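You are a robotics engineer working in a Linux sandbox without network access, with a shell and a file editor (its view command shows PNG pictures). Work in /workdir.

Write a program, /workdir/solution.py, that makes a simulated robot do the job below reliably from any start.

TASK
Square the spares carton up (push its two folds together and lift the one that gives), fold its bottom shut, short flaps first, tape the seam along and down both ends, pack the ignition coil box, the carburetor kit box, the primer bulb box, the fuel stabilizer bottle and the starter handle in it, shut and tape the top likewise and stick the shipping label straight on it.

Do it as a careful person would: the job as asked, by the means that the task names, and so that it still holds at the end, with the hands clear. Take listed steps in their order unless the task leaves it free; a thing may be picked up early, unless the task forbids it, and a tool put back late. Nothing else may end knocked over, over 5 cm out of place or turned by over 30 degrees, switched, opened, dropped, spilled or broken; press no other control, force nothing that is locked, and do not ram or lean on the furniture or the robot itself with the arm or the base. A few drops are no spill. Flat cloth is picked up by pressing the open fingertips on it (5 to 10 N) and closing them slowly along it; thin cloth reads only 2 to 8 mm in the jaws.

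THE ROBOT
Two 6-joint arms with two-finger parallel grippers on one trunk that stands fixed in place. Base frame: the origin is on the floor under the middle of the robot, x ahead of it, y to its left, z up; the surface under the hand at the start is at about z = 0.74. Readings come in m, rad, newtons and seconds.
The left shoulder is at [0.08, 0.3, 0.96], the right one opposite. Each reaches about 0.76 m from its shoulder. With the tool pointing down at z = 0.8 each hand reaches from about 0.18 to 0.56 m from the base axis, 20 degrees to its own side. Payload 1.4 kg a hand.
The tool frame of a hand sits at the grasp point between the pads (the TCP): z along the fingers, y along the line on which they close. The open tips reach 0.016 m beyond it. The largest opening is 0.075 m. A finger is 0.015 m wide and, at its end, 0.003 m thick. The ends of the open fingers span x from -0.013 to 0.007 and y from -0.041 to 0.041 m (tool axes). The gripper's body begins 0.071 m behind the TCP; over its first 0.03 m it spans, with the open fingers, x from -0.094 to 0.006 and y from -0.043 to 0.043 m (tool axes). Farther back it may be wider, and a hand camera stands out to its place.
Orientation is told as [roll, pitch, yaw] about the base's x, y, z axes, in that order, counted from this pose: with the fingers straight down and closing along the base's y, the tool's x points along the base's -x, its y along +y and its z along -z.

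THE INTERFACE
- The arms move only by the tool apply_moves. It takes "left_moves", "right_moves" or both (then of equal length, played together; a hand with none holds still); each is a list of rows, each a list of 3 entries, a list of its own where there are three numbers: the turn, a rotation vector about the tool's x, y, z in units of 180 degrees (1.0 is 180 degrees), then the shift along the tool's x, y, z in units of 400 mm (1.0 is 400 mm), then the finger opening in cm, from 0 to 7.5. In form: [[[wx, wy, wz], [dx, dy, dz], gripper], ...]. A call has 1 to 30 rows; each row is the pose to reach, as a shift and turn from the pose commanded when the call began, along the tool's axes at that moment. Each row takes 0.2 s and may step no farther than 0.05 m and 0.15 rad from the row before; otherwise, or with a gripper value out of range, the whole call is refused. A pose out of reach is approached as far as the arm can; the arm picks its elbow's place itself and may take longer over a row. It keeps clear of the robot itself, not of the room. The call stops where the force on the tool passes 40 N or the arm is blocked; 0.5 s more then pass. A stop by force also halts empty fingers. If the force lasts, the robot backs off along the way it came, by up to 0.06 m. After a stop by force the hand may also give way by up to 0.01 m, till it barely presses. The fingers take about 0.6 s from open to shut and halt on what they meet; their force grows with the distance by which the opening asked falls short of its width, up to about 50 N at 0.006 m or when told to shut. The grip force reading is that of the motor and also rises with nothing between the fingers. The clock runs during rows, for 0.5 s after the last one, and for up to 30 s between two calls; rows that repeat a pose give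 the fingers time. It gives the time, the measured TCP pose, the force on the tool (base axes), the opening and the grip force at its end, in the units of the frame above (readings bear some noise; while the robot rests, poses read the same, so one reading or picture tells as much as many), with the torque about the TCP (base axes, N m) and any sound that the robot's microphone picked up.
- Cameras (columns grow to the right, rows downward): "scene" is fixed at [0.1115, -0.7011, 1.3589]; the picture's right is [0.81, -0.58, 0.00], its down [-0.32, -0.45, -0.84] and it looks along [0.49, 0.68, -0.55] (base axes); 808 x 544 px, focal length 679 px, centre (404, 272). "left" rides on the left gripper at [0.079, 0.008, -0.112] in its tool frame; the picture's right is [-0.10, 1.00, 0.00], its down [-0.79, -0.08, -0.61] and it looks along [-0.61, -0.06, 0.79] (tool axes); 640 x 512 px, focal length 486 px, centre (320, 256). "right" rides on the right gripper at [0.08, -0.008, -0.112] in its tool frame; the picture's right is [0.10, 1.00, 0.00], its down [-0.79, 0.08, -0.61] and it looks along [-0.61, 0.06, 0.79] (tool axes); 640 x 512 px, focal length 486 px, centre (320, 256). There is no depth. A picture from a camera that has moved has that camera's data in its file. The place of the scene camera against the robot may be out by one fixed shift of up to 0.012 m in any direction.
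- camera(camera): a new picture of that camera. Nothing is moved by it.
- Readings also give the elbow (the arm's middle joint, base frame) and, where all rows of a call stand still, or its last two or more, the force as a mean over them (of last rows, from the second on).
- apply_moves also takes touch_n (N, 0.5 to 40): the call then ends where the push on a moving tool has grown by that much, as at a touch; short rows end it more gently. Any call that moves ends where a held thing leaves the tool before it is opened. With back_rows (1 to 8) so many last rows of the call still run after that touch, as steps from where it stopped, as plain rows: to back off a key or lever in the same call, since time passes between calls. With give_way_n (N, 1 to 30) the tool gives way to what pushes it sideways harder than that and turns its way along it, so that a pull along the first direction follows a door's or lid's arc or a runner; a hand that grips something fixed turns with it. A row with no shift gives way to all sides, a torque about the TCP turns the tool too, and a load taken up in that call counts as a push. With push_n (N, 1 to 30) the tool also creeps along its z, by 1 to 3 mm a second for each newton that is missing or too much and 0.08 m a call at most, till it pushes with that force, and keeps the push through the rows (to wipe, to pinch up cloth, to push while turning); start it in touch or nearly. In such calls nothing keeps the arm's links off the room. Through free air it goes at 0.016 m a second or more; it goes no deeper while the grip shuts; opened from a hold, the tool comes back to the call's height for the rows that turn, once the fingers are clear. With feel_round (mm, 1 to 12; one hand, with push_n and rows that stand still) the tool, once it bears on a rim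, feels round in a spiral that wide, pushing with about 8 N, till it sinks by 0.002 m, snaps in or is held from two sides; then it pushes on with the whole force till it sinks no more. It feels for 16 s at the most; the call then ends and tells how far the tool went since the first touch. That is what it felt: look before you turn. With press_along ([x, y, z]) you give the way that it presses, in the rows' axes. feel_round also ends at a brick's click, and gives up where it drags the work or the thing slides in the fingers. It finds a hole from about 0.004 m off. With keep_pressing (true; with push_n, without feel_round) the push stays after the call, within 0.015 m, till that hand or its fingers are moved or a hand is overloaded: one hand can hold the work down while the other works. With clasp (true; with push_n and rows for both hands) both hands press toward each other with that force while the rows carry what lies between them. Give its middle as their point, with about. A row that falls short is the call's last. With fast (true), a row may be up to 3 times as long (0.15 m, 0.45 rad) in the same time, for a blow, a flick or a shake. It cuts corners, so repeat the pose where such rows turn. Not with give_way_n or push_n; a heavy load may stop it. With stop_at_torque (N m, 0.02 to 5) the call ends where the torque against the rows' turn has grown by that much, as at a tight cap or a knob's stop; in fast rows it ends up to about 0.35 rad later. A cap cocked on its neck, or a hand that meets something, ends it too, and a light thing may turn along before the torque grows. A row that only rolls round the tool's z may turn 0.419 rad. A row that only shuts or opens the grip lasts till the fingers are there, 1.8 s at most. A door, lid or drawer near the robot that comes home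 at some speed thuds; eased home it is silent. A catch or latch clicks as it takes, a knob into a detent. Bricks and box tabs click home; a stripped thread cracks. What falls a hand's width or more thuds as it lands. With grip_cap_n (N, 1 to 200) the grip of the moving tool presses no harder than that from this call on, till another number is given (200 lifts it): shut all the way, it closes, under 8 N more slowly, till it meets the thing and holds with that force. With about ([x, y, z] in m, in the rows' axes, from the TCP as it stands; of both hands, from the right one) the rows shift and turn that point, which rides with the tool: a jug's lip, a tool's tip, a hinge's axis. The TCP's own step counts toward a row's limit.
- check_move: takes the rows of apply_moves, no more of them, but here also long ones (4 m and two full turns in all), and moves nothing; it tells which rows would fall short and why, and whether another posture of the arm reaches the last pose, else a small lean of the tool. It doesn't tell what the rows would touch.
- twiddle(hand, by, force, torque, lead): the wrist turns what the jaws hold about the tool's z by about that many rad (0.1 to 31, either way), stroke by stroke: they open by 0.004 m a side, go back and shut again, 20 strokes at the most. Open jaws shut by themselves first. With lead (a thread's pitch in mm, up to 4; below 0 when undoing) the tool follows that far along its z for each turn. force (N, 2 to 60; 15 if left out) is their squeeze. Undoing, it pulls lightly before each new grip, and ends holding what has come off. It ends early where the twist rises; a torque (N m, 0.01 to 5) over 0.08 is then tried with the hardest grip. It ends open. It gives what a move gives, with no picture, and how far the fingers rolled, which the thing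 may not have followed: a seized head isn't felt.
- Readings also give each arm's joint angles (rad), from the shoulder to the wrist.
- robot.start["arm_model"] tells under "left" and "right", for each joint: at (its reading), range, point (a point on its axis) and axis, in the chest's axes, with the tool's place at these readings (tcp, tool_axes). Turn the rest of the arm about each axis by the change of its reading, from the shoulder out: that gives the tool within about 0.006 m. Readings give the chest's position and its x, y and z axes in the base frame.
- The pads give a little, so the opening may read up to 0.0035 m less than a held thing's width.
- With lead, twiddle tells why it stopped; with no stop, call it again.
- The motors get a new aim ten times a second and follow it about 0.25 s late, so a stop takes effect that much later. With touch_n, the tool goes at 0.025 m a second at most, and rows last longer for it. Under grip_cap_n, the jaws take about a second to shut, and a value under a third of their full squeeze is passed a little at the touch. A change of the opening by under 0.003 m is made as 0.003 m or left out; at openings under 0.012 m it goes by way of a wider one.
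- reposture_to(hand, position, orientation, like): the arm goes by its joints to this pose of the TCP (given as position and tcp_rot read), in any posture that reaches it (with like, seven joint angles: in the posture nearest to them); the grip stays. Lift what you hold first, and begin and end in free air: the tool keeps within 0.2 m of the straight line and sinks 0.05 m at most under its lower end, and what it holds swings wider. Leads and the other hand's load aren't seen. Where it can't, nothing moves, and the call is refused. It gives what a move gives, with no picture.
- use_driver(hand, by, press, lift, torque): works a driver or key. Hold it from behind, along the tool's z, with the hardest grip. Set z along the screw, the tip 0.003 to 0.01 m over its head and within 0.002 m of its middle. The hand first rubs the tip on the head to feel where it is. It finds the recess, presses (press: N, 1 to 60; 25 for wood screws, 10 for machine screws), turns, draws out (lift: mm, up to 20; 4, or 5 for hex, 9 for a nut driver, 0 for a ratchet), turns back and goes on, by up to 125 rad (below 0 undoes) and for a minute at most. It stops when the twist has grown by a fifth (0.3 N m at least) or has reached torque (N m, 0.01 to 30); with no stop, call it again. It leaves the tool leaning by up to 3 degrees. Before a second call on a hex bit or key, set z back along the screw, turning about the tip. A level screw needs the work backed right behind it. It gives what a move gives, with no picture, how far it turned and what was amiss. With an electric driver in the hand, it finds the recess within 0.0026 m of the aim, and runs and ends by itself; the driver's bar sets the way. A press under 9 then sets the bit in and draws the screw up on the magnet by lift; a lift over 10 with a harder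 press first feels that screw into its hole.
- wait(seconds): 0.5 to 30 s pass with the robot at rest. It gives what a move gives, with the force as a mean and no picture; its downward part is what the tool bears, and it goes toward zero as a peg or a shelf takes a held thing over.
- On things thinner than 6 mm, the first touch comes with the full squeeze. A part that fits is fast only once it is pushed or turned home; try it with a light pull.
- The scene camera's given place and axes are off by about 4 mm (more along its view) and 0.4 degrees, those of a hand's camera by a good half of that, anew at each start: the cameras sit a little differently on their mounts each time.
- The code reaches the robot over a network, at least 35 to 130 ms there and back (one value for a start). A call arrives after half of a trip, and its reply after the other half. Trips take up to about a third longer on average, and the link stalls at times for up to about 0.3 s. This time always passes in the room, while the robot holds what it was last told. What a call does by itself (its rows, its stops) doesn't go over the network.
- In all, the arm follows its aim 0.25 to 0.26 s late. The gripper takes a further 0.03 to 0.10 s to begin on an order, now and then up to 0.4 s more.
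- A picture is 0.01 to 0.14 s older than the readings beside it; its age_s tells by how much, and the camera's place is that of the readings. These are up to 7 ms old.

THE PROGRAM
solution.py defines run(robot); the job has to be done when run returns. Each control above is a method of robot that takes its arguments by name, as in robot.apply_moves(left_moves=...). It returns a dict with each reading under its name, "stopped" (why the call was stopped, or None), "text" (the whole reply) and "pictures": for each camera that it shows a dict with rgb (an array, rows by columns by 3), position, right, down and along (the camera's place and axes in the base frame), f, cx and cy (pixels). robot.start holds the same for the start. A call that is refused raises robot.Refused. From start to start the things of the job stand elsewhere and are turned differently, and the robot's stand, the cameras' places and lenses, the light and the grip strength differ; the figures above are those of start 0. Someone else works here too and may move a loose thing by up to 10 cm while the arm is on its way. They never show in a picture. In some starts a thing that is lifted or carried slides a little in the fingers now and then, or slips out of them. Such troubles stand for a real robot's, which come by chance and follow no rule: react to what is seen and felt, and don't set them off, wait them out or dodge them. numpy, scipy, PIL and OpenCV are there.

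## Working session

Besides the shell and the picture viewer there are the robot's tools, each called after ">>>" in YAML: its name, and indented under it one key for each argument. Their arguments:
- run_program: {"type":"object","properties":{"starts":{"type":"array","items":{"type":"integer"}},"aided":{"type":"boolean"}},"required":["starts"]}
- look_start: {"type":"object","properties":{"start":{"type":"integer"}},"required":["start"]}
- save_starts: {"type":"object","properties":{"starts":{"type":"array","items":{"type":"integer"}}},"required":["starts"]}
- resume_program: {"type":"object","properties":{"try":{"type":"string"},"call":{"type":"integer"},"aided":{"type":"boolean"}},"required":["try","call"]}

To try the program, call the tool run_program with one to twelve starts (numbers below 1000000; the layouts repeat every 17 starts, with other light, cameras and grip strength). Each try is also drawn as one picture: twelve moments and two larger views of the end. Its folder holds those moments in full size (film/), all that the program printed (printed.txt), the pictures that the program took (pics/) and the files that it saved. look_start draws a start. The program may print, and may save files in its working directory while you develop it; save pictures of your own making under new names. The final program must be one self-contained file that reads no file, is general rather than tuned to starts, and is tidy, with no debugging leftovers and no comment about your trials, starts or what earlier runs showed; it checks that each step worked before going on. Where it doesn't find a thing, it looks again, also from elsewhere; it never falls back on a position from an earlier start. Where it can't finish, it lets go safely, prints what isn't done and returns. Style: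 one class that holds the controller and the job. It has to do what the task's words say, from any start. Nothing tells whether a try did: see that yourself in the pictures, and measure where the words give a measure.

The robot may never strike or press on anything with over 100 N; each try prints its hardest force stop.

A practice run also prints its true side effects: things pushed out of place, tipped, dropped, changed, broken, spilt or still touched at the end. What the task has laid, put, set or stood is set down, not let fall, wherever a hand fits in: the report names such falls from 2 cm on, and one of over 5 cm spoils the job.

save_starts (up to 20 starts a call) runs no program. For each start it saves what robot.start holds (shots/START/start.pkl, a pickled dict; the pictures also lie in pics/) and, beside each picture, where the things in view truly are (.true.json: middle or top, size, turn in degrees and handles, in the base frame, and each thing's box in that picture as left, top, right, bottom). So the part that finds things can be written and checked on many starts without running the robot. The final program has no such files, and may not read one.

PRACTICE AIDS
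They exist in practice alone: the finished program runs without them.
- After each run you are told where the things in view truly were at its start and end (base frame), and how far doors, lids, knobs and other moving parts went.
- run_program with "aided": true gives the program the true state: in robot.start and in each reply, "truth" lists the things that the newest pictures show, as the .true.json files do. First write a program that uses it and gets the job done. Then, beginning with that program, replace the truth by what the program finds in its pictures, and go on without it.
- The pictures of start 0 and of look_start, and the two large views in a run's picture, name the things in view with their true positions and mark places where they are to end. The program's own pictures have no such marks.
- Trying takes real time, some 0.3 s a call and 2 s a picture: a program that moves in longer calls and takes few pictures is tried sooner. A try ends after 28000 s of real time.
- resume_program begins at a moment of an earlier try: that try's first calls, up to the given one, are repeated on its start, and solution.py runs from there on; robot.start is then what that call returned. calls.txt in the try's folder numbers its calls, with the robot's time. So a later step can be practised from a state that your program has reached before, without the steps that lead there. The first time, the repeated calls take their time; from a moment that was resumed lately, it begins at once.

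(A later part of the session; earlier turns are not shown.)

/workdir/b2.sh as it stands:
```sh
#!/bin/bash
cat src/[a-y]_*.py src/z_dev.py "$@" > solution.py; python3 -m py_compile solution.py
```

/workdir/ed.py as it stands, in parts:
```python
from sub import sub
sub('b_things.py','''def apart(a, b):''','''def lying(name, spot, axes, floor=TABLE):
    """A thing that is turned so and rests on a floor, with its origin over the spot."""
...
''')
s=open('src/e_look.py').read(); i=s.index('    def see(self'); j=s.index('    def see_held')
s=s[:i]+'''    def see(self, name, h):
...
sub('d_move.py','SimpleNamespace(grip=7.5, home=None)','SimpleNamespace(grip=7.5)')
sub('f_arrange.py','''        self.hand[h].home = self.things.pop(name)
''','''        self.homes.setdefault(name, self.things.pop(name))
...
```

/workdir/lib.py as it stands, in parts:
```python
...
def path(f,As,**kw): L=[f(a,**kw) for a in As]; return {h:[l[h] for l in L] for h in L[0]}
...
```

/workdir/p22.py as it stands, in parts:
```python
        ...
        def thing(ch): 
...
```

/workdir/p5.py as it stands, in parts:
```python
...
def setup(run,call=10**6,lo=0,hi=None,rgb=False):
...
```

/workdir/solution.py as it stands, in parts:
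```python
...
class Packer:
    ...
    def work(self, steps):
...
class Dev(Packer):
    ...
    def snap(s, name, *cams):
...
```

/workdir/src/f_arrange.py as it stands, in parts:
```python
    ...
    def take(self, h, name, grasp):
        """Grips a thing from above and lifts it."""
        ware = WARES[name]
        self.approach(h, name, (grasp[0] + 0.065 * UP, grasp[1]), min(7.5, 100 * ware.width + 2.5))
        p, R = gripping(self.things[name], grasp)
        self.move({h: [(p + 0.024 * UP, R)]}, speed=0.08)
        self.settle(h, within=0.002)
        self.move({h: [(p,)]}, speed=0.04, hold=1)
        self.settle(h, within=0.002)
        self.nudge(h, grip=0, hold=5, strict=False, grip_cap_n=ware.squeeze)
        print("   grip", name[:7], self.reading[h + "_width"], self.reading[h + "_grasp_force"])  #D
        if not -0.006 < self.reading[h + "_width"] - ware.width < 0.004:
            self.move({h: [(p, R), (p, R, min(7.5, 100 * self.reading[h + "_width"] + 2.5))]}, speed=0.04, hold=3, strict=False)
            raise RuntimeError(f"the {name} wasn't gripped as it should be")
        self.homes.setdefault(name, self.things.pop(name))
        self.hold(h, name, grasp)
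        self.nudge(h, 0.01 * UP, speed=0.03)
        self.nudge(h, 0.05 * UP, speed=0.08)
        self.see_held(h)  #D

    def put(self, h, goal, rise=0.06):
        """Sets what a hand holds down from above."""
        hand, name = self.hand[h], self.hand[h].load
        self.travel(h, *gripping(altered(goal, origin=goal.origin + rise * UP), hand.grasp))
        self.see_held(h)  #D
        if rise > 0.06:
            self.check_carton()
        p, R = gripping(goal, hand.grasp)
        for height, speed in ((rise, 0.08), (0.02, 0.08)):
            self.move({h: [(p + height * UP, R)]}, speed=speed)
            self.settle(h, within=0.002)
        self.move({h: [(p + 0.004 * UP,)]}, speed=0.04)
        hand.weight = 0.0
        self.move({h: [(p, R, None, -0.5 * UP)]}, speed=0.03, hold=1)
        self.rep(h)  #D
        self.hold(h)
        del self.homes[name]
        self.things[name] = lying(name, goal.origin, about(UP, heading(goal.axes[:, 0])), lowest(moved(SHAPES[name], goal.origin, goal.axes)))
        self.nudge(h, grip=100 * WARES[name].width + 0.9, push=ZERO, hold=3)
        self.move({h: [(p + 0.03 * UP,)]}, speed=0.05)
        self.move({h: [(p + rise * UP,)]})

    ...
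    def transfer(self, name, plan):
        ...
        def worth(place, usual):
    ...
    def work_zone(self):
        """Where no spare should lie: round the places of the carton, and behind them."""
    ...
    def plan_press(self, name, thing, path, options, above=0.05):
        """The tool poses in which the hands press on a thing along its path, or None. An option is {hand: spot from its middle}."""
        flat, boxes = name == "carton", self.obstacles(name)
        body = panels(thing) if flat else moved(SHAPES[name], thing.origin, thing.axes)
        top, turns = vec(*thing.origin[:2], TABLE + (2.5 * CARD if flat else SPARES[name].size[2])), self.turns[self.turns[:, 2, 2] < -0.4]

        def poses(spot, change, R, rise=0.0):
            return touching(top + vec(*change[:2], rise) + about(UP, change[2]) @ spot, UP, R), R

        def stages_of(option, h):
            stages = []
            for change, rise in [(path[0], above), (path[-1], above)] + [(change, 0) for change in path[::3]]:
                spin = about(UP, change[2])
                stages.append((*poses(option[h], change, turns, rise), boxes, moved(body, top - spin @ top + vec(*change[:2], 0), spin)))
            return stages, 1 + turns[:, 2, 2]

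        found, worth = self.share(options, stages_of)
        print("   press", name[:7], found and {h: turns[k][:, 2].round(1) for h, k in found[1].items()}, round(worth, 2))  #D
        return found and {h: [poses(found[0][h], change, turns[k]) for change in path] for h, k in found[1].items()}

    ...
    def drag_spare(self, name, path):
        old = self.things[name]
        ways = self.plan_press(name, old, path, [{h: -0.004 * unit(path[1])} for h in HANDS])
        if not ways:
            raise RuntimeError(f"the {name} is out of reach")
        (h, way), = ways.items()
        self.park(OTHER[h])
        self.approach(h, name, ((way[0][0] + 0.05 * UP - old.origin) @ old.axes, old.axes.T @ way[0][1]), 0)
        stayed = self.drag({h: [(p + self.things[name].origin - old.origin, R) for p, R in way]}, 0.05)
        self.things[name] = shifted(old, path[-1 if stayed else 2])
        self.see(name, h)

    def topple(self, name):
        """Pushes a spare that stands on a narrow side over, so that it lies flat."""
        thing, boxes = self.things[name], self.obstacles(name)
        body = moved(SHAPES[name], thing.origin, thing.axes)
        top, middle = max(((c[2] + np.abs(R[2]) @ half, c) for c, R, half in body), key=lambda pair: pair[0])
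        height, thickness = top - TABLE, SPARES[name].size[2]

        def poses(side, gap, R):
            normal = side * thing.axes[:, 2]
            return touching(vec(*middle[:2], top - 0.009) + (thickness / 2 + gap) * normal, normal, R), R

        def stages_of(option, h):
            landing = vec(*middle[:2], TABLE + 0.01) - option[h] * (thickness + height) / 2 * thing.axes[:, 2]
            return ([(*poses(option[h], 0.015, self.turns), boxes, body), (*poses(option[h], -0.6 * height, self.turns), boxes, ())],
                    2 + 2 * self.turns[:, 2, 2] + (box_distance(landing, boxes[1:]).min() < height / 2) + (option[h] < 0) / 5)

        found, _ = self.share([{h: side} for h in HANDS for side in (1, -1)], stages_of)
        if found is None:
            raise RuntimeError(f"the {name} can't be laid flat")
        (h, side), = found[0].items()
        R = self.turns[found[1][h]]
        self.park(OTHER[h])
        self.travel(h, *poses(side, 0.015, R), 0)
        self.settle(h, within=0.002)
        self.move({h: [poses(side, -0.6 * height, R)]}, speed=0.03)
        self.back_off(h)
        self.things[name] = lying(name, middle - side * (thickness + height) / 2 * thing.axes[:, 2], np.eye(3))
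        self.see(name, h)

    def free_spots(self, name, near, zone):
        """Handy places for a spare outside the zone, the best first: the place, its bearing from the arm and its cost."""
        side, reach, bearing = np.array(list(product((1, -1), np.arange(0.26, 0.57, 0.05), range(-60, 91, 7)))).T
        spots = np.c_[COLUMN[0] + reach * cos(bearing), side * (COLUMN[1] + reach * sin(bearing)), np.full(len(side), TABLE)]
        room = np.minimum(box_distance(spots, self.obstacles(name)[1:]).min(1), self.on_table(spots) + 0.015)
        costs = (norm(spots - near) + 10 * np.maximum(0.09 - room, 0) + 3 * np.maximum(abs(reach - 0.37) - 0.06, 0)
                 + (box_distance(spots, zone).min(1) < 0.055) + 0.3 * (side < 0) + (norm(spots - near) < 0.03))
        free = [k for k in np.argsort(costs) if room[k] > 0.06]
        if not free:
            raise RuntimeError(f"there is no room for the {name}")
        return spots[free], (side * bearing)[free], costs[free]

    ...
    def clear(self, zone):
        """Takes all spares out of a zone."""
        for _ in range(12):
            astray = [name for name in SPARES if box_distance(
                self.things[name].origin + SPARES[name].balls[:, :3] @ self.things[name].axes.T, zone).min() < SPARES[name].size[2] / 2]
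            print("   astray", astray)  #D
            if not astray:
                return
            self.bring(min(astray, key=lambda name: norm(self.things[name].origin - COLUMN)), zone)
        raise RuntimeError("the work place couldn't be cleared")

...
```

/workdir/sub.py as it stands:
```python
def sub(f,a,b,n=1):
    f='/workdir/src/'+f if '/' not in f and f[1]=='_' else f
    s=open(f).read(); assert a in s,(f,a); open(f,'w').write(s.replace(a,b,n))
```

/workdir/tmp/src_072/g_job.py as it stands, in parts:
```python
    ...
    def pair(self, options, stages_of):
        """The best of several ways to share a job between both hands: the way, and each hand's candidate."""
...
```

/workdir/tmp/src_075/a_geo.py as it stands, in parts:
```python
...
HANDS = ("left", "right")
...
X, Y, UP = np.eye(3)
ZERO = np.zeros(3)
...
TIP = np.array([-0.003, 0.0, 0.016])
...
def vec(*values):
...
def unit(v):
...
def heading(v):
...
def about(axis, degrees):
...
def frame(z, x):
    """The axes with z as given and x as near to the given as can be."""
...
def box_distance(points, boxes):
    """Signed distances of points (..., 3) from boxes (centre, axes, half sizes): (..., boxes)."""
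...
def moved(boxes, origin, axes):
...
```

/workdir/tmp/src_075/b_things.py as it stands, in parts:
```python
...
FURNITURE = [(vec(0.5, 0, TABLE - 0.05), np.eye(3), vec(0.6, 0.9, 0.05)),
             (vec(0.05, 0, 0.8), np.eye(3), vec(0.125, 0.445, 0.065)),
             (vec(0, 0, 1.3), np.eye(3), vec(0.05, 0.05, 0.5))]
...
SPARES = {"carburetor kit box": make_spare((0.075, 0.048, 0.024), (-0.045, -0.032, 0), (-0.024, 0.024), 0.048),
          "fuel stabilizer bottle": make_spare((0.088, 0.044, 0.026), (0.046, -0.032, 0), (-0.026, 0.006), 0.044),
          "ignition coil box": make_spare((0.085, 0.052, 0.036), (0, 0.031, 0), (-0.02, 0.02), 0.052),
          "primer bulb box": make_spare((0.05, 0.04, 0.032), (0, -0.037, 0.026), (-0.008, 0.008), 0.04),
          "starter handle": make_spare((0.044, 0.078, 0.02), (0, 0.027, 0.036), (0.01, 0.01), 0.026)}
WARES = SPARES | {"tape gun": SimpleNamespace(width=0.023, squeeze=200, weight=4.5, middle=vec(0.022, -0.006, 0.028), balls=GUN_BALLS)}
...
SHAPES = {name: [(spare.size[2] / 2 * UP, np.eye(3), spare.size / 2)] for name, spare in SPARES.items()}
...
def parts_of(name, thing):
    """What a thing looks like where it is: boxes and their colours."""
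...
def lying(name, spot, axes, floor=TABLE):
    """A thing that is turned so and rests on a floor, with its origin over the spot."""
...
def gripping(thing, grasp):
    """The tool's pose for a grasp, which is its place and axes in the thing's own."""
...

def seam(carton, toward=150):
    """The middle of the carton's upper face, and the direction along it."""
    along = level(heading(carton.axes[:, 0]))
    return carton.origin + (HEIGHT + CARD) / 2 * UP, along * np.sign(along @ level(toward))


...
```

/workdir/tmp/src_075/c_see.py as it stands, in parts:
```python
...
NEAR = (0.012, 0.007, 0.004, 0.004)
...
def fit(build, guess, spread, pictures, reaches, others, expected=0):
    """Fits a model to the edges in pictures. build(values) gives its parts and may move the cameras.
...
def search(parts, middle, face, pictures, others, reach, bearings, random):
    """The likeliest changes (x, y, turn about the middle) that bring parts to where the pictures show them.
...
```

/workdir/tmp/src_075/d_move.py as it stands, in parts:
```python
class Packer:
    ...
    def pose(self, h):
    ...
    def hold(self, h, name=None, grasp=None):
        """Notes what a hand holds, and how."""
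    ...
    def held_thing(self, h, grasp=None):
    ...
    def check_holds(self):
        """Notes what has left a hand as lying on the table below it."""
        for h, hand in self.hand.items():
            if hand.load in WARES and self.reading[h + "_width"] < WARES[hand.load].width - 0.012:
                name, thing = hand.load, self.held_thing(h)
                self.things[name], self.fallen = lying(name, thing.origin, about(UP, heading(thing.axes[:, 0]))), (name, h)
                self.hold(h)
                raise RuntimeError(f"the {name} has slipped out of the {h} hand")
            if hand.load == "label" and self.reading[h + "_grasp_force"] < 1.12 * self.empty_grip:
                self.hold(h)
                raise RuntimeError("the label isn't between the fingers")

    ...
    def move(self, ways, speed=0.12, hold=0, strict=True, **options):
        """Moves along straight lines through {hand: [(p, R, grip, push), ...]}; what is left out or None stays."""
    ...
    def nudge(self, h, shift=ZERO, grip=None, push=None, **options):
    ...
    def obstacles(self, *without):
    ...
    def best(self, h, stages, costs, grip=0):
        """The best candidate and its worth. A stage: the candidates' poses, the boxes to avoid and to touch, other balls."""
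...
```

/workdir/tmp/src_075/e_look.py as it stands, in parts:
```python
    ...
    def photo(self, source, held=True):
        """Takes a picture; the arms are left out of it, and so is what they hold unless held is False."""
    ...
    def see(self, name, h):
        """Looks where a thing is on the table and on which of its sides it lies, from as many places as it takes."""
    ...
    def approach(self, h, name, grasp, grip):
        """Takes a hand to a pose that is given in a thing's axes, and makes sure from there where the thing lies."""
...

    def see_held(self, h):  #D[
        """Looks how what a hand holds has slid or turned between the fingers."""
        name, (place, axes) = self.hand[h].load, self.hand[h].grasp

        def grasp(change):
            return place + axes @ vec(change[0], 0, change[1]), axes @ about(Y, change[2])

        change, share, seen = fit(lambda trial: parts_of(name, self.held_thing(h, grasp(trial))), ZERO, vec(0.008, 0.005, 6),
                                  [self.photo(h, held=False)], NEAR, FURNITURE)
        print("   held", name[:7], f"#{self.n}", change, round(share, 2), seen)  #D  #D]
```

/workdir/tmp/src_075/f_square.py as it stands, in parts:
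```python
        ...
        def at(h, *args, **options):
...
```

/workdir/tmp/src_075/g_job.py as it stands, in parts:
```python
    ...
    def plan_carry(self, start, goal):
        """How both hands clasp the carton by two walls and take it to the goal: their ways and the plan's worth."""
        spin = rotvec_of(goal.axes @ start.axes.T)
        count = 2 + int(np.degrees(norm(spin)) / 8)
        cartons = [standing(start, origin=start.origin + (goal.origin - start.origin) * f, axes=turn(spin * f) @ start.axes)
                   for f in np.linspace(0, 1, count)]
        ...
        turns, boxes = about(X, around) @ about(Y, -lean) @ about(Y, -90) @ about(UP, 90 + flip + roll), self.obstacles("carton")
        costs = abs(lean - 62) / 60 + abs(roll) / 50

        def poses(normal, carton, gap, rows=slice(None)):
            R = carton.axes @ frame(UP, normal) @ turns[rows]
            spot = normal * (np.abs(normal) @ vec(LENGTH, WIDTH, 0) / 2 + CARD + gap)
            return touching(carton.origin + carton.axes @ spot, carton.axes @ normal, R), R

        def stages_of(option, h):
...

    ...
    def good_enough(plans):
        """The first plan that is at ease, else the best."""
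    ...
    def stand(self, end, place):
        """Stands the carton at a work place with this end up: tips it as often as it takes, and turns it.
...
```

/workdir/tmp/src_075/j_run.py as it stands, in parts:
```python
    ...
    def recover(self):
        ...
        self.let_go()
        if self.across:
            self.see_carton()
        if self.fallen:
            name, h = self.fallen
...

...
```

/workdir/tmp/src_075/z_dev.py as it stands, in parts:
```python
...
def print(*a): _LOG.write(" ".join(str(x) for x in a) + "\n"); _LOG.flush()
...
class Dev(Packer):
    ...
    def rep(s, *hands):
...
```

```bash
cd /workdir; python3 - <<'E'
import re,glob,numpy as np
for key,nm,mk in (('carb','carbure','carburetor'),('fuel','fuel st','fuel'),('igni','ignitio','ignition'),('prim','primer ','primer'),('star','starter','starter')):
    R=[]
    for l in open('tmp/p30.txt'):
        m=re.search(key+r' *(\S+), *(\S+?)>',l)
        if not m: continue
        L=open('runs/'+l.split()[0].replace('_','_start')+'/log.txt').read()
        s=L[:L.index('MARK packing the '+mk)]; s=s[s.rindex('move plan '+nm)-100:]
        held=re.findall(r'held '+nm+r' #\d+ \[(.*?)\] (\S+)',s); e=re.findall(r'#\d+ t=\S+ (\w) pt .*? e \[(.*?)\] deg',s)[0]
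        sg=1 if e[0]=='l' else -1
        R.append((float(m[1]),float(e[1].split()[1]),sg*1e3*float(held[0][0].split()[0]),sg*1e3*float(held[-1][0].split()[0]),float(held[-1][1]),float(e[1].split()[2])))
    R=np.array(R); t,e,h0,h1,sh,ez=R.T
    f=lambda v:'%.1f+-%.1f'%(v.mean(),v.std())
    print(key,len(R),'true',f(t),'-e',f(t-e),'-e+h0',f(t-e+h0),'-e+h1',f(t-e+h1),'-e+.6h0',f(t-e+.6*h0),'-e+.6h1',f(t-e+.6*h1),'ez',f(ez))
E
```

```text
carb 23 true -0.5+-1.8 -e -1.6+-1.7 -e+h0 1.2+-1.5 -e+h1 1.9+-3.1 -e+.6h0 0.1+-1.2 -e+.6h1 0.5+-2.0 ez -1.2+-2.0
fuel 23 true 0.3+-2.3 -e -0.3+-2.4 -e+h0 2.1+-2.2 -e+h1 2.6+-2.3 -e+.6h0 1.2+-1.9 -e+.6h1 1.4+-1.9 ez -2.0+-1.9
igni 23 true -2.1+-2.8 -e -1.4+-2.2 -e+h0 0.8+-1.5 -e+h1 0.2+-1.7 -e+.6h0 -0.1+-1.6 -e+.6h1 -0.4+-1.7 ez 2.1+-2.4
prim 11 true -2.0+-1.5 -e -2.5+-1.8 -e+h0 -0.8+-2.0 -e+h1 -0.6+-1.6 -e+.6h0 -1.5+-1.8 -e+.6h1 -1.3+-1.5 ez 1.2+-1.6
star 10 true 1.3+-3.5 -e 1.9+-3.5 -e+h0 2.2+-2.6 -e+h1 5.2+-3.6 -e+.6h0 2.1+-2.7 -e+.6h1 3.9+-3.5 ez 2.1+-6.1
```

```bash
cd /workdir; python3 - <<'E'
from sub import sub
import re
s=open('src/e_look.py').read(); i=s.index('    def see_held(self, h):  #D[')
s=s[:i]+'''    def see_held(self, h):
        """Looks how far a spare sits off its planned place between the fingers."""
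        name, (place, axes) = self.hand[h].load, self.hand[h].grasp

        def grasp(change):
            return place + axes @ vec(change[0], 0, change[1]), axes @ about(Y, change[2])

        if name in SPARES:
            change, share, _ = fit(lambda trial: parts_of(name, self.held_thing(h, grasp(trial))), ZERO, vec(0.008, 0.005, 6),
                                   [self.photo(h, held=False)], NEAR, FURNITURE)
            print("   held", name[:7], f"#{self.n}", change, round(share, 2))  #D
            if share > 0.8:
                self.hold(h, name, grasp(0.7 * change[0] * X))
'''
open('src/e_look.py','w').write(s)
sub('f_arrange.py','''        self.see_held(h)  #D

''','''        self.see_held(h)

''')
sub('f_arrange.py','''        self.see_held(h)  #D
        if rise''','''        self.see_held(h)
        if rise''')
sub('f_arrange.py','''        self.rep(h)  #D
        self.hold(h)
''','''        self.rep(h)  #D
        self.nudge(h, R[:, 0] * ((p - self.pose(h)[0]) @ R[:, 0]), speed=0.03, hold=1)
        self.rep(h)  #D
        self.hold(h)
''')
sub('f_arrange.py','''        if not -0.006 < self.reading[h + "_width"] - ware.width < 0.004:
            self.move({h: [(p, R), (p, R, min(7.5, 100 * self.reading[h + "_width"] + 2.5))]}, speed=0.04, hold=3, strict=False)
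''','''        thing, width = self.things[name], self.reading[h + "_width"]
        if not -0.006 < width - ware.width < 0.004:
            self.move({h: [(p, R), (p, R, min(7.5, 100 * width + 2.5))]}, speed=0.04, hold=3, strict=False)
            self.astray = name, h
            if name.endswith("box") and abs(width - ware.size[2]) < 0.003:
                self.things[name] = lying(name, thing.origin, thing.axes @ about(X, 90))
''')
sub('f_arrange.py','''[{h: -0.004 * unit(path[1])} for h in HANDS]''','''[{h: -0.22 * SPARES[name].size[2] * unit(path[1])} for h in HANDS]''')
sub('g_job.py','''        costs = abs(lean - 62) / 60 + abs(roll) / 50
''','''        costs = abs(lean - 62) / 60 + abs(roll) / 50
        pivot = (0.012 * goal.axes[2] + 0.011 * UP * len(start.taped)) * (start.axes[2] @ goal.axes[2] < 0.5)
''')
sub('g_job.py','''spot = normal * (np.abs''','''spot = pivot + normal * (np.abs''')
sub('g_job.py','''their ways and the plan's worth."""''','''their ways and the plan's worth.

        A carton that is tipped is clasped a little above its weight's middle, so that it hangs as it is to stand."""''')
E
sed -i 's/self\.fallen/self.astray/g' src/*.py; sed -i 's/\bastray = \[name/inside = [name/; s/if not astray:/if not inside:/; s/min(astray, key/min(inside, key/; s/"   astray", astray/"   astray", inside/' src/f_arrange.py; sed -i 's/                del self.homes\[name\]/                self.homes.pop(name, None)/' src/j_run.py; grep -n "astray" src/*.py | cut -c1-150; cat src/h_tape.py | sed -n 1,75p
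```

```text
src/d_move.py:15:        self.astray, self.homes, self.sealed = None, {}, set()
src/d_move.py:99:                self.things[name], self.astray = lying(name, thing.origin, about(UP, heading(thing.axes[:, 0]))), (name, h)
src/f_arrange.py:18:            self.astray = name, h
src/f_arrange.py:251:            print("   astray", inside)  #D
src/j_run.py:22:        if self.astray:
src/j_run.py:23:            name, h = self.astray
src/j_run.py:31:            self.astray = None

    # ------------------------------------------------------------ taping

    def hold_flaps(self, end, force=15.0):
        """The left hand's open fingers lay both long flaps down, near the end at which the tape will arrive."""
        top, along = seam(self.carton)
        R = frame(-along * sin(38) - UP * cos(38), along)
        way = [(touching(top + 0.068 * along + (0.056 * cos(a) + gap) * UP, UP, R), R, min(7.5, 200 * (0.076 - 0.056 * sin(a))),
                -UP * push) for a, gap, push in [(35, 0.035, 0), (35, 0.005, 0)] + [(a, 0, (a - 40) / 5) for a in range(45, 91, 9)]]
        self.travel("left", *way[0][:3])
        self.check_carton()
        self.maybe = [self.carton]
        self.move({"left": way[1:] + [(None, None, None, -force * UP)]}, speed=0.04, hold=2)
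        flaps = self.carton.flaps.copy()
        flaps[end] = 90
        self.carton = altered(self.carton, flaps=flaps)

    def tape(self, end):
        """Tapes a seam, puts the gun back and looks at the tape."""
        if end not in self.sealed:
            self.roll_tape(end)
        self.park("left")
        if "tape gun" in self.homes:
            if not self.hand["right"].load:
                self.take("right", "tape gun", GUN_GRASP)
            self.put("right", self.homes["tape gun"])
        if not self.tape_is_whole(end):
            self.sealed.discard(end)
            raise RuntimeError("the tape has a gap, or doesn't hold the flaps down")
        self.runs = 0

    def tape_is_whole(self, end):
        """Whether the flaps stay down, and the tape, which is of a deeper colour than the card, shows all along its way."""
        pictures = self.see_carton()
        if self.carton.flaps[end, LONG].min() < 75:
            return False
        self.carton = altered(bent(self.carton, end, range(4), 90), taped={*self.carton.taped, end})
        (top, along), (far, over, near) = seam(self.carton), tape_way(self.carton)
        for h, (spot, normal) in (("right", far[1:]), ("left", near[::2])):
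            pictures += self.view(h, spot, 0.3, facing=normal)
        cells = [(spot - down * UP, normal) for spot, normal in (far[1:], near[::2]) for down in (0, 0.02)]
        cells += [(top + x * along, UP) for x in np.linspace(-0.096, 0.096, 11)]
        depths = [tape_depth(pictures, *cell, np.cross(UP, along), self.obstacles("carton")) for cell in cells]
        print("   tape", f"#{self.n}", np.round(depths, 2))  #D
        return not any(depth < 0.13 for depth in depths)

    def roll_tape(self, end):
        """Rolls the tape on from end to end and cuts it, while the left hand holds the flaps and the carton.

        The roller goes round the edges without pressing, or it would shoot over them. The tape is heard to rip off
        the roll while it is being laid, and to snap when it is cut."""
        self.stand(end, self.slanted)
        self.park("left")
        self.take("right", "tape gun", GUN_GRASP)
        self.hold_flaps(end)
        self.trace("held")  #D
        (top, along), (far, over, near) = seam(self.carton), tape_way(self.carton)
        across, aside = np.cross(UP, along), (0, 0, 0.007, -0.007)[self.runs % 4]
        shift = aside * across - 0.004 * UP

        def at(spot, normal, gap=0.0, force=0.0, drag=0.0, lean=None):
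            p, R = gun_pose(GUN_GRASP, self.carton, spot, normal, gap, lean)
            return p + shift, R, 0, drag * np.cross(across, normal) - force * normal

        def backed(way, **options):
            self.move({"right": way, "left": [(None, None, None, -14 * UP - 0.7 * w[3] * vec(1, 1, 0)) for w in way]},
                      strict=False, **options)

        def touched(spot, normal):
            """How far along the face the roller is from a spot on it; the shift takes up how far it is off its line."""
            off = self.point("right") - shift - spot - ROLLER_RADIUS * normal
            print(f"   #{self.n} run {(spot + off - top) @ along:.3f} {(spot + off - top)[2]:.3f} n {off @ normal * 1e3:.1f} side {(off + shift) @ across * 1e3:.1f} Fn {-self.felt('right') @ normal:.1f} drag {self.felt('right') @ np.cross(across, normal):.1f} sh {(1e3 * shift).round()}")  #D
            shift[:] += 0.8 * normal * np.clip(off @ normal, -0.008, 0.008) - 0.4 * across * ((off + shift) @ across - aside)
            return off @ np.cross(across, normal)
```

```bash
cd /workdir; cat > rs.sh <<'E'
#!/bin/bash
# rs.sh RUN CALL "first step words" N  -> solution.py continues N steps from there
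cat > e34.py <<F
def run(robot):
    d = Dev(robot, state=('$1',$2))
    steps = d.steps(); i = next(i for i, s in enumerate(steps) if "$3" in s[0])
    try: $5; d.work(steps[i:i+$4])
    except Exception: print(traceback.format_exc()[-900:])
    d.snap("end")
F
sed -i 's/try: ; /try: /' e34.py; ./b2.sh e34.py
E
chmod +x rs.sh; ./rs.sh 075_start21 172 "bottom's short" 1
```

```text
(no output)
```

>>> resume_program:
  try: "075_start21"
  call: 172
  aided: true

```text
start 21: the program ran to its end; ended at 420 s after 70 calls; force stops 0; side effects: none; picture: runs/078_start21/film.png
truly, at the start (base frame, m): spares carton middle [0.442, -0.015, 0.742], turned -71.0 degrees; ignition coil box middle [0.67, 0.242, 0.758], turned 135.0 degrees; spares carton inside top [0.403, -0.028, 0.818], turned -71.0 degrees; carburetor kit box middle [0.671, 0.404, 0.752], turned -152.0 degrees; primer bulb box middle [0.454, 0.275, 0.756], turned -168.0 degrees; fuel stabilizer bottle middle [0.295, 0.397, 0.753], turned -147.0 degrees; starter handle middle [0.269, 0.21, 0.75], turned 7.0 degrees; shipping label middle [0.495, -0.359, 0.815], turned -100.0 degrees; spares carton front bottom flap middle [0.361, -0.043, 0.742], turned to 0.0 degrees (shut 90.0, open 0.0); spares carton left bottom flap middle [0.355, -0.013, 0.748], turned to 0.0 degrees (shut 90.0, open 0.0); spares carton back bottom flap middle [0.409, -0.184, 0.751], turned to 0.0 degrees (shut 90.0, open 0.0); spares carton right bottom flap middle [0.423, -0.212, 0.744], turned to -0.0 degrees (shut 90.0, open 0.0); spares carton left wall middle [0.433, 0.014, 0.748], turned to 2.0 degrees (shut 90.0, open 0.0); spares carton back wall middle [0.491, -0.156, 0.751], turned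 to 178.0 degrees (shut 90.0, open 0.0); spares carton left top flap middle [0.511, 0.041, 0.748], turned to 0.0 degrees (shut 90.0, open 0.0); spares carton front top flap middle [0.524, 0.013, 0.742], turned to 0.0 degrees (shut 90.0, open 0.0)
truly, at the end (base frame, m): spares carton middle [0.31, 0.002, 0.864], turned -91.0 degrees; ignition coil box middle [0.67, 0.242, 0.758], turned 135.0 degrees; carburetor kit box middle [0.671, 0.404, 0.752], turned -152.0 degrees; primer bulb box middle [0.522, 0.333, 0.756], turned -176.0 degrees; fuel stabilizer bottle middle [0.34, 0.374, 0.753], turned -150.0 degrees; starter handle middle [0.442, 0.426, 0.75], turned 106.0 degrees; shipping label middle [0.495, -0.359, 0.815], turned -100.0 degrees; red tape gun middle [0.283, -0.389, 0.769], turned 92.0 degrees; label feeder middle [0.52, -0.364, 0.777], turned -100.0 degrees; spares carton right wall middle [0.385, -0.107, 0.864], turned to 89.7 degrees (shut 90.0, open 0.0); spares carton left wall middle [0.388, 0.107, 0.864], turned to 89.7 degrees (shut 90.0, open 0.0); spares carton right bottom flap middle [0.386, -0.068, 0.908], turned to 90.5 degrees (shut 90.0, open 0.0); spares carton left bottom flap middle [0.387, 0.069, 0.905], turned to 95.5 degrees (shut 90.0, open 0.0); spares carton right top flap middle [0.385, -0.107, 0.782], turned to -0.0 degrees (shut 90.0, open 0.0)
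truly, parts that move: spares carton front bottom flap turns from 90 (shut) to 0 (open) degrees: 0 at the start, 0 to 1 on the way, 1 at the end; spares carton left bottom flap turns from 90 (shut) to 0 (open) degrees: 0 at the start, 0 to 157.5 on the way, 95.5 at the end; spares carton back bottom flap turns from 90 (shut) to 0 (open) degrees: 0 at the start, 0 to 0 on the way, 0 at the end; spares carton right bottom flap turns from 90 (shut) to 0 (open) degrees: -0 at the start, -0 to 149.6 on the way, 90.5 at the end; spares carton left wall turns from 90 (shut) to 0 (open) degrees: 2 at the start, 2 to 90.5 on the way, 89.7 at the end; spares carton back wall turns from 90 (shut) to 0 (open) degrees: 178 at the start, 89.5 to 178 on the way, 90.3 at the end; spares carton left top flap turns from 90 (shut) to 0 (open) degrees: 0 at the start, 0 to 0 on the way, 0 at the end; spares carton front top flap turns from 90 (shut) to 0 (open) degrees: 0 at the start, 0 to 0.6 on the way, 0.6 at the end
```

```bash
cd /workdir; grep -v "sweep\|  #" runs/078_start21/log.txt | cut -c1-200; ./rs.sh 075_start31 572 "primer" 2
```

```text
   carry [0.39 0.  ] -90 [ 1. -0.  0.] 1.13 (array([-1., -0., -0.]), {'right': ((96), (52), (180), (0)), 'left': ((246), (58), (0), (0))})
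   find carton #185 -0 -4 -0 mm -1.4 deg sk 88/88 0.83 193 | -0 -4 -0 mm -1.3 deg sk 88/88 0.83 193
   carry [0.39 0.  ] -90 [ 0.  0. -1.] 0.42 (array([-1., -0., -0.]), {'left': ((204), (58), (0), (0)), 'right': ((156), (58), (180), (0))})
   find carton #198 2 -5 -1 mm -0.7 deg sk 91/90 0.93 298 | -47 -2 -46 mm -0.0 deg sk 90/90 0.44 165
   find leaflet #198 13 -12 mm -3.7 deg 0.40 108 | 42 -5 mm 1.3 deg 0.37 106
   plans [0.89, 0.83]
== bent #213 at [0.384 0.    0.864] x -90.9 z [ 0. -0. -1.] skew 90 bot [1 98 0 102] top [? 0 ? 0]
   find carton #220 -1 -3 -1 mm -0.7 deg sk 90/90 0.99 277 | -1 -3 -1 mm -0.7 deg sk 90/90 0.95 275
   plans [0.43, 0.44]
== bent #232 at [0.386 0.    0.864] x -90.9 z [-0. -0. -1.] skew 90 bot [1 149 ? 157] top [? 0 ? 0]
   find carton #239 -0 -3 -1 mm -0.9 deg sk 90/90 0.99 276 | -0 -3 -1 mm -0.9 deg sk 90/90 0.99 276
MARK folding the bottom's short flaps call 239 t 414.3 cpu 8
== end #242 at [0.387 0.    0.864] x -90.8 z [-0. -0. -1.] skew 90 bot [? 90 ? 95] top [? 0 ? ?]
```

>>> resume_program:
  try: "075_start31"
  call: 572
  aided: true

```text
start 31: the program ran to its end; ended at 1297 s after 236 calls; force stops 0; side effects: none; picture: runs/079_start31/film.png
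truly, at the start (base frame, m): spares carton middle [0.348, 0.061, 0.742], turned -63.0 degrees; ignition coil box middle [0.609, 0.107, 0.758], turned 85.0 degrees; spares carton inside top [0.31, 0.042, 0.818], turned -63.0 degrees; carburetor kit box middle [0.344, 0.293, 0.752], turned 163.0 degrees; primer bulb box middle [0.666, 0.382, 0.756], turned 68.0 degrees; fuel stabilizer bottle middle [0.376, 0.403, 0.753], turned 108.0 degrees; starter handle middle [0.453, 0.293, 0.75], turned 99.0 degrees; shipping label middle [0.657, -0.356, 0.815], turned -82.0 degrees; spares carton back bottom flap middle [0.338, -0.112, 0.751], turned to 0.0 degrees (shut 90.0, open 0.0); spares carton front bottom flap middle [0.271, 0.022, 0.742], turned to 0.0 degrees (shut 90.0, open 0.0); spares carton left bottom flap middle [0.261, 0.051, 0.748], turned to 0.0 degrees (shut 90.0, open 0.0); spares carton back wall middle [0.415, -0.073, 0.751], turned to 178.0 degrees (shut 90.0, open 0.0); spares carton left top flap middle [0.408, 0.125, 0.748], turned to 0.0 degrees (shut 90.0, open 0.0); spares carton left wall middle [0.334, 0.088, 0.748], turned to 2.0 degrees (shut 90.0, open 0.0); spares carton front top flap middle [0.425, 0.1, 0.742], turned to 0.0 degrees (shut 90.0, open 0.0); spares carton back top flap middle [0.492, -0.034, 0.751], turned to 0.0 degrees (shut 90.0, open 0.0)
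truly, at the end (base frame, m): spares carton middle [0.483, -0.005, 0.79], turned -92.0 degrees; ignition coil box middle [0.376, -0.007, 0.765], turned 89.0 degrees; spares carton inside top [0.406, -0.003, 0.748], turned -92.0 degrees; primer bulb box middle [0.446, 0.494, 0.76], turned 30.0 degrees; fuel stabilizer bottle middle [0.439, 0.035, 0.76], turned 88.0 degrees; starter handle middle [0.518, 0.379, 0.75], turned 100.0 degrees; shipping label middle [0.657, -0.356, 0.815], turned -82.0 degrees; red tape gun middle [0.379, -0.412, 0.769], turned 88.0 degrees; spares carton right top flap middle [0.403, -0.139, 0.862], turned to -43.7 degrees (shut 90.0, open 0.0); spares carton left top flap middle [0.409, 0.127, 0.862], turned to -44.0 degrees (shut 90.0, open 0.0)
truly, parts that move: spares carton back bottom flap turns from 90 (shut) to 0 (open) degrees: 0 at the start, 0 to 90.4 on the way, 90.3 at the end; spares carton front bottom flap turns from 90 (shut) to 0 (open) degrees: 0 at the start, 0 to 90.4 on the way, 90.3 at the end; spares carton left bottom flap turns from 90 (shut) to 0 (open) degrees: 0 at the start, 0 to 153.8 on the way, 90 at the end; spares carton back wall turns from 90 (shut) to 0 (open) degrees: 178 at the start, 45.6 to 178 on the way, 92.5 at the end; spares carton left top flap turns from 90 (shut) to 0 (open) degrees: 0 at the start, -78.6 to 0 on the way, -44 at the end; spares carton left wall turns from 90 (shut) to 0 (open) degrees: 2 at the start, 2 to 134.4 on the way, 87.5 at the end; spares carton front top flap turns from 90 (shut) to 0 (open) degrees: 0 at the start, -0.4 to 1.8 on the way, -0 at the end; spares carton back top flap turns from 90 (shut) to 0 (open) degrees: 0 at the start, -0.5 to 1.2 on the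 way, 0.8 at the end
```

```bash
cd /workdir; grep -v "sweep" runs/079_start31/log.txt | cut -c1-170 | head -70
```

```text
   move plan primer  left 0.0 0.0 -5.0 0.0 -14.0 0.0 0.89
   approach primer  -10 -1 mm 1.9 deg -> -6 10 mm 1.3 deg dz -10 0.98 45 [np.float64(0.44), np.float64(0.98)]
   find primer  #578 -12 -1 mm -0.1 deg 0.97 34 | -12 -1 mm 0.0 deg 0.97 34
   grip primer  0.0312 9.9
Trouble: the primer bulb box wasn't gripped as it should be
    at take:1341 < transfer:1397 < pack:2079 < attempt:2218 #587
== trouble #588 at [ 0.406 -0.006  0.79 ] x -91.7 z [-0. -0.  1.] skew 88 bot [? ? ? 90] top [? -43 ? -44]
   find carton #596 -12 2 -0 mm 0.2 deg sk 87/88 0.94 278
   find primer  #599 2 -5 mm 0.1 deg 0.90 40
   find primer  #608 -11 -0 mm -1.3 deg 0.81 42 | -11 -0 mm -0.1 deg 0.79 43
   move plan primer  left 0.0 0.0 -5.0 0.0 -14.0 0.0 0.86
   approach primer  -11 -0 mm -0.1 deg -> -3 7 mm 1.4 deg dz -11 0.98 45 [np.float64(0.44), np.float64(0.98)]
   find primer  #614 -12 -2 mm 1.6 deg 0.93 30 | -12 -2 mm 2.0 deg 0.93 30
   grip primer  0.0312 10.9
Trouble: the primer bulb box wasn't gripped as it should be
    at take:1341 < transfer:1397 < pack:2079 < attempt:2218 #620
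== trouble #621 at [ 0.406 -0.006  0.79 ] x -91.7 z [-0. -0.  1.] skew 88 bot [? ? ? 90] top [? -43 ? -44]
   find carton #629 -11 3 -0 mm 0.5 deg sk 88/88 0.89 290
   find primer  #632 -4 -11 mm -0.3 deg 0.94 51
   find primer  #642 -11 -0 mm 2.0 deg 0.80 40 | -10 1 mm -3.7 deg 0.79 39
   move plan primer  left 180.0 180.0 -10.0 0.0 -14.0 0.0 0.86
   approach primer  -11 -0 mm 2.0 deg -> -2 8 mm 1.6 deg dz -11 0.98 45 [np.float64(0.44), np.float64(0.98)]
   find primer  #648 -12 -1 mm 3.1 deg 0.88 41 | -12 -1 mm 2.8 deg 0.88 41
   grip primer  0.0312 10.7
Trouble: the primer bulb box wasn't gripped as it should be
    at take:1341 < transfer:1397 < pack:2079 < attempt:2218 #659
== trouble #660 at [ 0.406 -0.006  0.79 ] x -91.7 z [-0. -0.  1.] skew 88 bot [? ? ? 90] top [? -43 ? -44]
   find carton #668 -14 1 -0 mm 0.2 deg sk 88/88 0.90 305
   find primer  #671 -27 8 mm -1.9 deg 1.00 34
   find primer  #680 -12 -2 mm 12.0 deg 0.67 27 | -11 -4 mm -62.2 deg 0.50 26
   find primer  #684 -10 -2 mm -4.2 deg 0.87 68 | -10 -1 mm -9.6 deg 0.81 68
   move plan primer  left 180.0 180.0 -5.0 0.004 -14.0 0.0 0.72
   approach primer  -10 -2 mm -4.2 deg -> -3 8 mm -0.4 deg dz -10 0.96 48 [np.float64(0.44), np.float64(0.96)]
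   find primer  #690 -11 -3 mm 1.5 deg 0.95 38 | -11 -3 mm 1.6 deg 0.95 38
   grip primer  0.0312 11.7
Trouble: the primer bulb box wasn't gripped as it should be
    at take:1341 < transfer:1397 < pack:2079 < attempt:2218 #699
== trouble #700 at [ 0.406 -0.006  0.79 ] x -91.7 z [-0. -0.  1.] skew 88 bot [? ? ? ?] top [? -43 ? -44]
   find carton #708 -12 2 -0 mm 0.2 deg sk 88/88 0.86 316
   find primer  #711 -32 11 mm 1.6 deg 0.93 29
   find primer  #722 -11 1 mm -1.4 deg 0.84 44 | -11 1 mm -1.5 deg 0.84 44
   move plan primer  left 180.0 180.0 -5.0 0.004 -14.0 0.0 0.89
   approach primer  -11 1 mm -1.4 deg -> -5 8 mm -1.0 deg dz -10 0.98 48 [np.float64(0.44), np.float64(0.98)]
   grip primer  0.0316 9.0
Trouble: the primer bulb box wasn't gripped as it should be
    at take:1341 < transfer:1397 < pack:2079 < attempt:2218 #733
== trouble #734 at [ 0.406 -0.006  0.79 ] x -91.7 z [-0. -0.  1.] skew 88 bot [? ? ? 90] top [? -43 ? -44]
   find carton #742 -13 1 -0 mm -0.0 deg sk 88/88 0.95 278
   find primer  #745 -27 12 mm 2.1 deg 0.88 58
   find primer  #755 -10 -0 mm 1.5 deg 0.86 49 | -9 1 mm 5.7 deg 0.80 50
   move plan primer  left 0.0 0.0 -10.0 0.0 -14.0 0.0 0.81
   approach primer  -10 -0 mm 1.5 deg -> -0 9 mm 1.0 deg dz -9 1.0 48 [np.float64(0.44), np.float64(1.0)]
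   find primer  #761 -7 3 mm -4.8 deg 0.77 48 | -11 0 mm -7.7 deg 0.77 52
   grip primer  0.0312 11.7
Trouble: the primer bulb box wasn't gripped as it should be
    at take:1341 < transfer:1397 < pack:2079 < attempt:2218 #770
== trouble #771 at [ 0.406 -0.006  0.79 ] x -91.7 z [-0. -0.  1.] skew 88 bot [? ? ? ?] top [? -43 ? -44]
   find carton #779 -14 2 -0 mm 0.4 deg sk 87/88 0.86 303
   find primer  #782 -5 -13 mm -0.8 deg 1.00 49
   find primer  #789 -12 -2 mm -3.6 deg 0.90 29 | -7 -4 mm 75.7 deg 0.67 29
   move plan primer  left 0.0 0.0 -10.0 -0.004 -14.0 0.0 0.8
   approach primer  -12 -2 mm -3.6 deg -> 1 4 mm -0.3 deg dz -9 0.96 48 [np.float64(0.37), np.float64(0.96)]
   find primer  #795 -14 -3 mm -1.3 deg 0.80 24 | -14 -3 mm -1.2 deg 0.80 24
   grip primer  0.0312 12.7
Trouble: the primer bulb box wasn't gripped as it should be
    at take:1341 < transfer:1397 < pack:2079 < attempt:2218 #801
== trouble #802 at [ 0.406 -0.006  0.79 ] x -91.7 z [-0. -0.  1.] skew 88 bot [? ? ? ?] top [? -43 ? -44]
Not done: packing the primer bulb box, packing the starter handle
== end #808 at [ 0.406 -0.006  0.79 ] x -91.7 z [-0. -0.  1.] skew 88 bot [? ? ? ?] top [? -43 ? -44]
```

```bash
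cd /workdir; python3 - <<'E'
from sub import sub
s=open('src/f_arrange.py').read(); i=s.index('    def topple('); j=s.index('    def free_spots')
s=s[:i]+'''    def topple(self, name):
        """Lays a spare flat that stands on a narrow side: grips it by its faces and sets it down leaning, so that it tips over."""
        thing, boxes, plans = self.things[name], self.obstacles(name)[1:], []
        top, middle = max(((c[2] + np.abs(R[2]) @ half, c) for c, R, half in moved(SHAPES[name], **pose_of(thing))), key=lambda pair: pair[0])
        edge = np.cross(thing.axes[:, 2], UP)
        way, tilt = np.array(list(product((0, 180), range(-40, 41, 10)))).T
        R = frame(UP, edge) @ about(UP, way) @ about(Y, -tilt) @ about(X, 180)
        g, G = (vec(*middle[:2], top - 0.017) - R @ TIP - thing.origin) @ thing.axes, thing.axes.T @ R
        for h, spot, lean, twist in product(HANDS, (middle, self.free_spots(name, middle, self.work_zone())[0][0]), (55, -55), (0, 45, -45)):
            goal = lying(name, spot, about(UP, twist) @ about(edge, lean) @ thing.axes)
            stages = [(at.origin + g @ at.axes.T + rise * UP, at.axes @ G, boxes, FURNITURE[:1]) for at in (thing, goal) for rise in (0, 0.065)]
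            k, worth = self.best(h, stages, abs(tilt) / 100 + 10 * max(0.08 - box_distance(spot, boxes).min(), 0), 100 * SPARES[name].size[2] + 2)
            if k is not None:
                plans.append(SimpleNamespace(hand=h, grasp=(g[k], G[k]), goal=goal, rise=0.06, worth=worth))
        if not plans:
            raise RuntimeError(f"the {name} can't be laid flat")
        plan = self.good_enough(plans)
        self.transfer(name, plan)
        self.see(name, plan.hand)

'''+s[j:]
s=s.replace("moved(SHAPES[name], **pose_of(thing))","moved(SHAPES[name], thing.origin, thing.axes)")
open('src/f_arrange.py','w').write(s)
sub('f_arrange.py','''        ware = WARES[name]
        self.approach(h, name, (grasp[0] + 0.065 * UP, grasp[1]), min(7.5, 100 * ware.width + 2.5))
''','''        ware, expected = WARES[name], jaw_width(name, grasp)
        self.approach(h, name, (grasp[0] + 0.065 * self.things[name].axes[2], grasp[1]), min(7.5, 100 * expected + 2.5))
''')
sub('f_arrange.py','width - ware.width < 0.004','width - expected < 0.004')
sub('f_arrange.py','''if name.endswith("box") and abs(width - ware.size[2]) < 0.003:
                self.things[name] = lying(name, thing.origin, thing.axes @ about(X, 90))''','''if name in SPARES and min(abs(width - ware.size[1:])) < 0.003:
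                self.things[name] = lying(name, thing.origin, thing.axes @ about(X, 90 if thing.axes[2, 2] > 0.5 else -90))''')
sub('f_arrange.py','''        self.hold(h)
        del self.homes[name]''','''        opening, out = 100 * jaw_width(name, hand.grasp) + 0.9, 0.03 * unit(UP - R[:, 1] * R[2, 1])
        self.hold(h)
        del self.homes[name]''')
sub('f_arrange.py','''grip=100 * WARES[name].width + 0.9, push=ZERO, hold=3)
        self.move({h: [(p + 0.03 * UP,)]}, speed=0.05)
        self.move({h: [(p + rise * UP,)]})''','''grip=opening, push=ZERO, hold=3)
        self.move({h: [(p + out,)]}, speed=0.05)
        self.move({h: [(p + out + (rise - 0.03) * UP,)]})''')
sub('d_move.py','< WARES[hand.load].width - 0.012','< jaw_width(hand.load, hand.grasp) - 0.012')
sub('b_things.py','''def seam(''','''def jaw_width(name, grasp):
    """How wide a thing is between the jaws."""
    return SPARES[name].size[2] if abs(grasp[1][2, 1]) > 0.5 else WARES[name].width


def seam(''')
E
./rs.sh 075_start31 572 "primer" 2; cat > p31.py <<'E'
from p5 import *
P,pics=setup('075_start31',572,lo=572)
n='primer bulb box'; t=P.things[n]
Dev.transfer=lambda s,name,plan: print(name,plan.hand,plan.worth,plan.goal.origin,gripping(plan.goal,plan.grasp)[0],gripping(plan.goal,plan.grasp)[1][:,2],gripping(s.things[name],plan.grasp)[0])
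Dev.see=lambda *a:0
for n in SPARES:
  for ax in (about(X,-90),about(Y,-90)):
    old=P.things.pop('primer bulb box',None); keep=P.things.get(n)
    P.things[n]=lying(n,t.origin,t.axes@ax); t0=time.time()
    try: P.topple(n)
    except RuntimeError as e: print(e)
    P.things.pop(n); print(round(time.time()-t0,1))
E
python3 p31.py
```

```text
carburetor kit box left 1.0568916451029597 [0.4858 0.4754 0.7538] [0.4736 0.4772 0.7768] [ 0.7591 -0.3078 -0.5736] [0.4847 0.4727 0.787 ]
0.1
carburetor kit box left 1.1406705624795481 [0.4792 0.4911 0.7615] [0.4655 0.4725 0.7918] [ 0.464   0.6823 -0.5649] [0.4739 0.4932 0.8132]
0.1
fuel stabilizer bottle left 1.0511342763203884 [0.4868 0.4751 0.7526] [0.4766 0.4759 0.7753] [ 0.7591 -0.3078 -0.5736] [0.4856 0.4723 0.783 ]
0.1
fuel stabilizer bottle left 1.1667125391252529 [0.4796 0.492  0.7652] [0.4641 0.469  0.8001] [ 0.464   0.6823 -0.5649] [0.4743 0.4941 0.8262]
0.1
ignition coil box left 1.0329656869591526 [0.4914 0.4732 0.7549] [0.4809 0.4742 0.784 ] [ 0.7591 -0.3078 -0.5736] [0.4903 0.4704 0.791 ]
0.1
ignition coil box left 1.2 [0.4815 0.4966 0.7644] [0.4675 0.4774 0.8025] [ 0.464   0.6823 -0.5649] [0.4762 0.4988 0.8232]
0.1
primer bulb box left 1.0375974791706635 [0.4896 0.4739 0.7515] [0.4825 0.4736 0.7755] [ 0.7591 -0.3078 -0.5736] [0.4884 0.4712 0.779 ]
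0.1
primer bulb box left 0.8638936442380812 [0.4807 0.4948 0.7543] [0.4681 0.4918 0.7791] [ 0.7299  0.4695 -0.4967] [0.4709 0.4988 0.7854]
0.1
starter handle left 1.2 [0.4885 0.4873 0.7624] [0.4679 0.5024 0.7919] [ 0.8128 -0.1422 -0.5649] [0.4863 0.482  0.8162]
0.1
starter handle left 1.3 [0.4785 0.4892 0.7526] [0.4714 0.4797 0.7729] [ 0.3078  0.7591 -0.5736] [0.4757 0.4903 0.783 ]
0.0
```

```bash
cd /workdir; python3 - <<'E'
from sub import sub
sub('f_arrange.py','''thing.axes @ about(X, 90 if thing.axes[2, 2] > 0.5 else -90))''','''about(UP, heading(thing.axes[:, 0])) @ about(X, 90 * (thing.axes[2, 2] > 0.5)))''')
E
./rs.sh 075_start31 572 "primer" 2
```

```text
(no output)
```

>>> resume_program:
  try: "075_start31"
  call: 572
  aided: true

```text
start 31: the program ran to its end; ended at 1105 s after 128 calls; force stops 0; side effects: none; picture: runs/080_start31/film.png
truly, at the start (base frame, m): spares carton middle [0.348, 0.061, 0.742], turned -63.0 degrees; ignition coil box middle [0.609, 0.107, 0.758], turned 85.0 degrees; spares carton inside top [0.31, 0.042, 0.818], turned -63.0 degrees; carburetor kit box middle [0.344, 0.293, 0.752], turned 163.0 degrees; primer bulb box middle [0.666, 0.382, 0.756], turned 68.0 degrees; fuel stabilizer bottle middle [0.376, 0.403, 0.753], turned 108.0 degrees; starter handle middle [0.453, 0.293, 0.75], turned 99.0 degrees; shipping label middle [0.657, -0.356, 0.815], turned -82.0 degrees; spares carton back bottom flap middle [0.338, -0.112, 0.751], turned to 0.0 degrees (shut 90.0, open 0.0); spares carton front bottom flap middle [0.271, 0.022, 0.742], turned to 0.0 degrees (shut 90.0, open 0.0); spares carton left bottom flap middle [0.261, 0.051, 0.748], turned to 0.0 degrees (shut 90.0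, open 0.0); spares carton back wall middle [0.415, -0.073, 0.751], turned to 178.0 degrees (shut 90.0, open 0.0); spares carton left top flap middle [0.408, 0.125, 0.748], turned to 0.0 degrees (shut 90.0, open 0.0); spares carton left wall middle [0.334, 0.088, 0.748], turned to 2.0 degrees (shut 90.0, open 0.0); spares carton front top flap middle [0.425, 0.1, 0.742], turned to 0.0 degrees (shut 90.0, open 0.0); spares carton back top flap middle [0.492, -0.034, 0.751], turned to 0.0 degrees (shut 90.0, open 0.0)
truly, at the end (base frame, m): spares carton middle [0.483, -0.005, 0.79], turned -92.0 degrees; ignition coil box middle [0.376, -0.007, 0.765], turned 89.0 degrees; spares carton inside top [0.406, -0.003, 0.748], turned -92.0 degrees; carburetor kit box middle [0.431, -0.051, 0.759], turned 89.0 degrees; primer bulb box middle [0.434, -0.016, 0.787], turned -90.0 degrees; fuel stabilizer bottle middle [0.439, 0.034, 0.761], turned 88.0 degrees; starter handle middle [0.38, 0.003, 0.803], turned -4.0 degrees; shipping label middle [0.657, -0.356, 0.815], turned -82.0 degrees; red tape gun middle [0.379, -0.412, 0.769], turned 88.0 degrees; spares carton right top flap middle [0.403, -0.139, 0.862], turned to -43.7 degrees (shut 90.0, open 0.0); spares carton left top flap middle [0.409, 0.127, 0.862], turned to -44.0 degrees (shut 90.0, open 0.0)
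truly, parts that move: spares carton back bottom flap turns from 90 (shut) to 0 (open) degrees: 0 at the start, 0 to 90.3 on the way, 90.2 at the end; spares carton front bottom flap turns from 90 (shut) to 0 (open) degrees: 0 at the start, 0 to 90.3 on the way, 90.2 at the end; spares carton left bottom flap turns from 90 (shut) to 0 (open) degrees: 0 at the start, 0 to 90 on the way, 89.9 at the end; spares carton back wall turns from 90 (shut) to 0 (open) degrees: 178 at the start, 92.5 to 178 on the way, 92.5 at the end; spares carton left top flap turns from 90 (shut) to 0 (open) degrees: 0 at the start, -44 to 0 on the way, -44 at the end; spares carton left wall turns from 90 (shut) to 0 (open) degrees: 2 at the start, 2 to 87.5 on the way, 87.5 at the end; spares carton front top flap turns from 90 (shut) to 0 (open) degrees: 0 at the start, 0 to 0 on the way, -0 at the end; spares carton back top flap turns from 90 (shut) to 0 (open) degrees: 0 at the start, 0 to 0.8 on the way, 0.8 at the end
```

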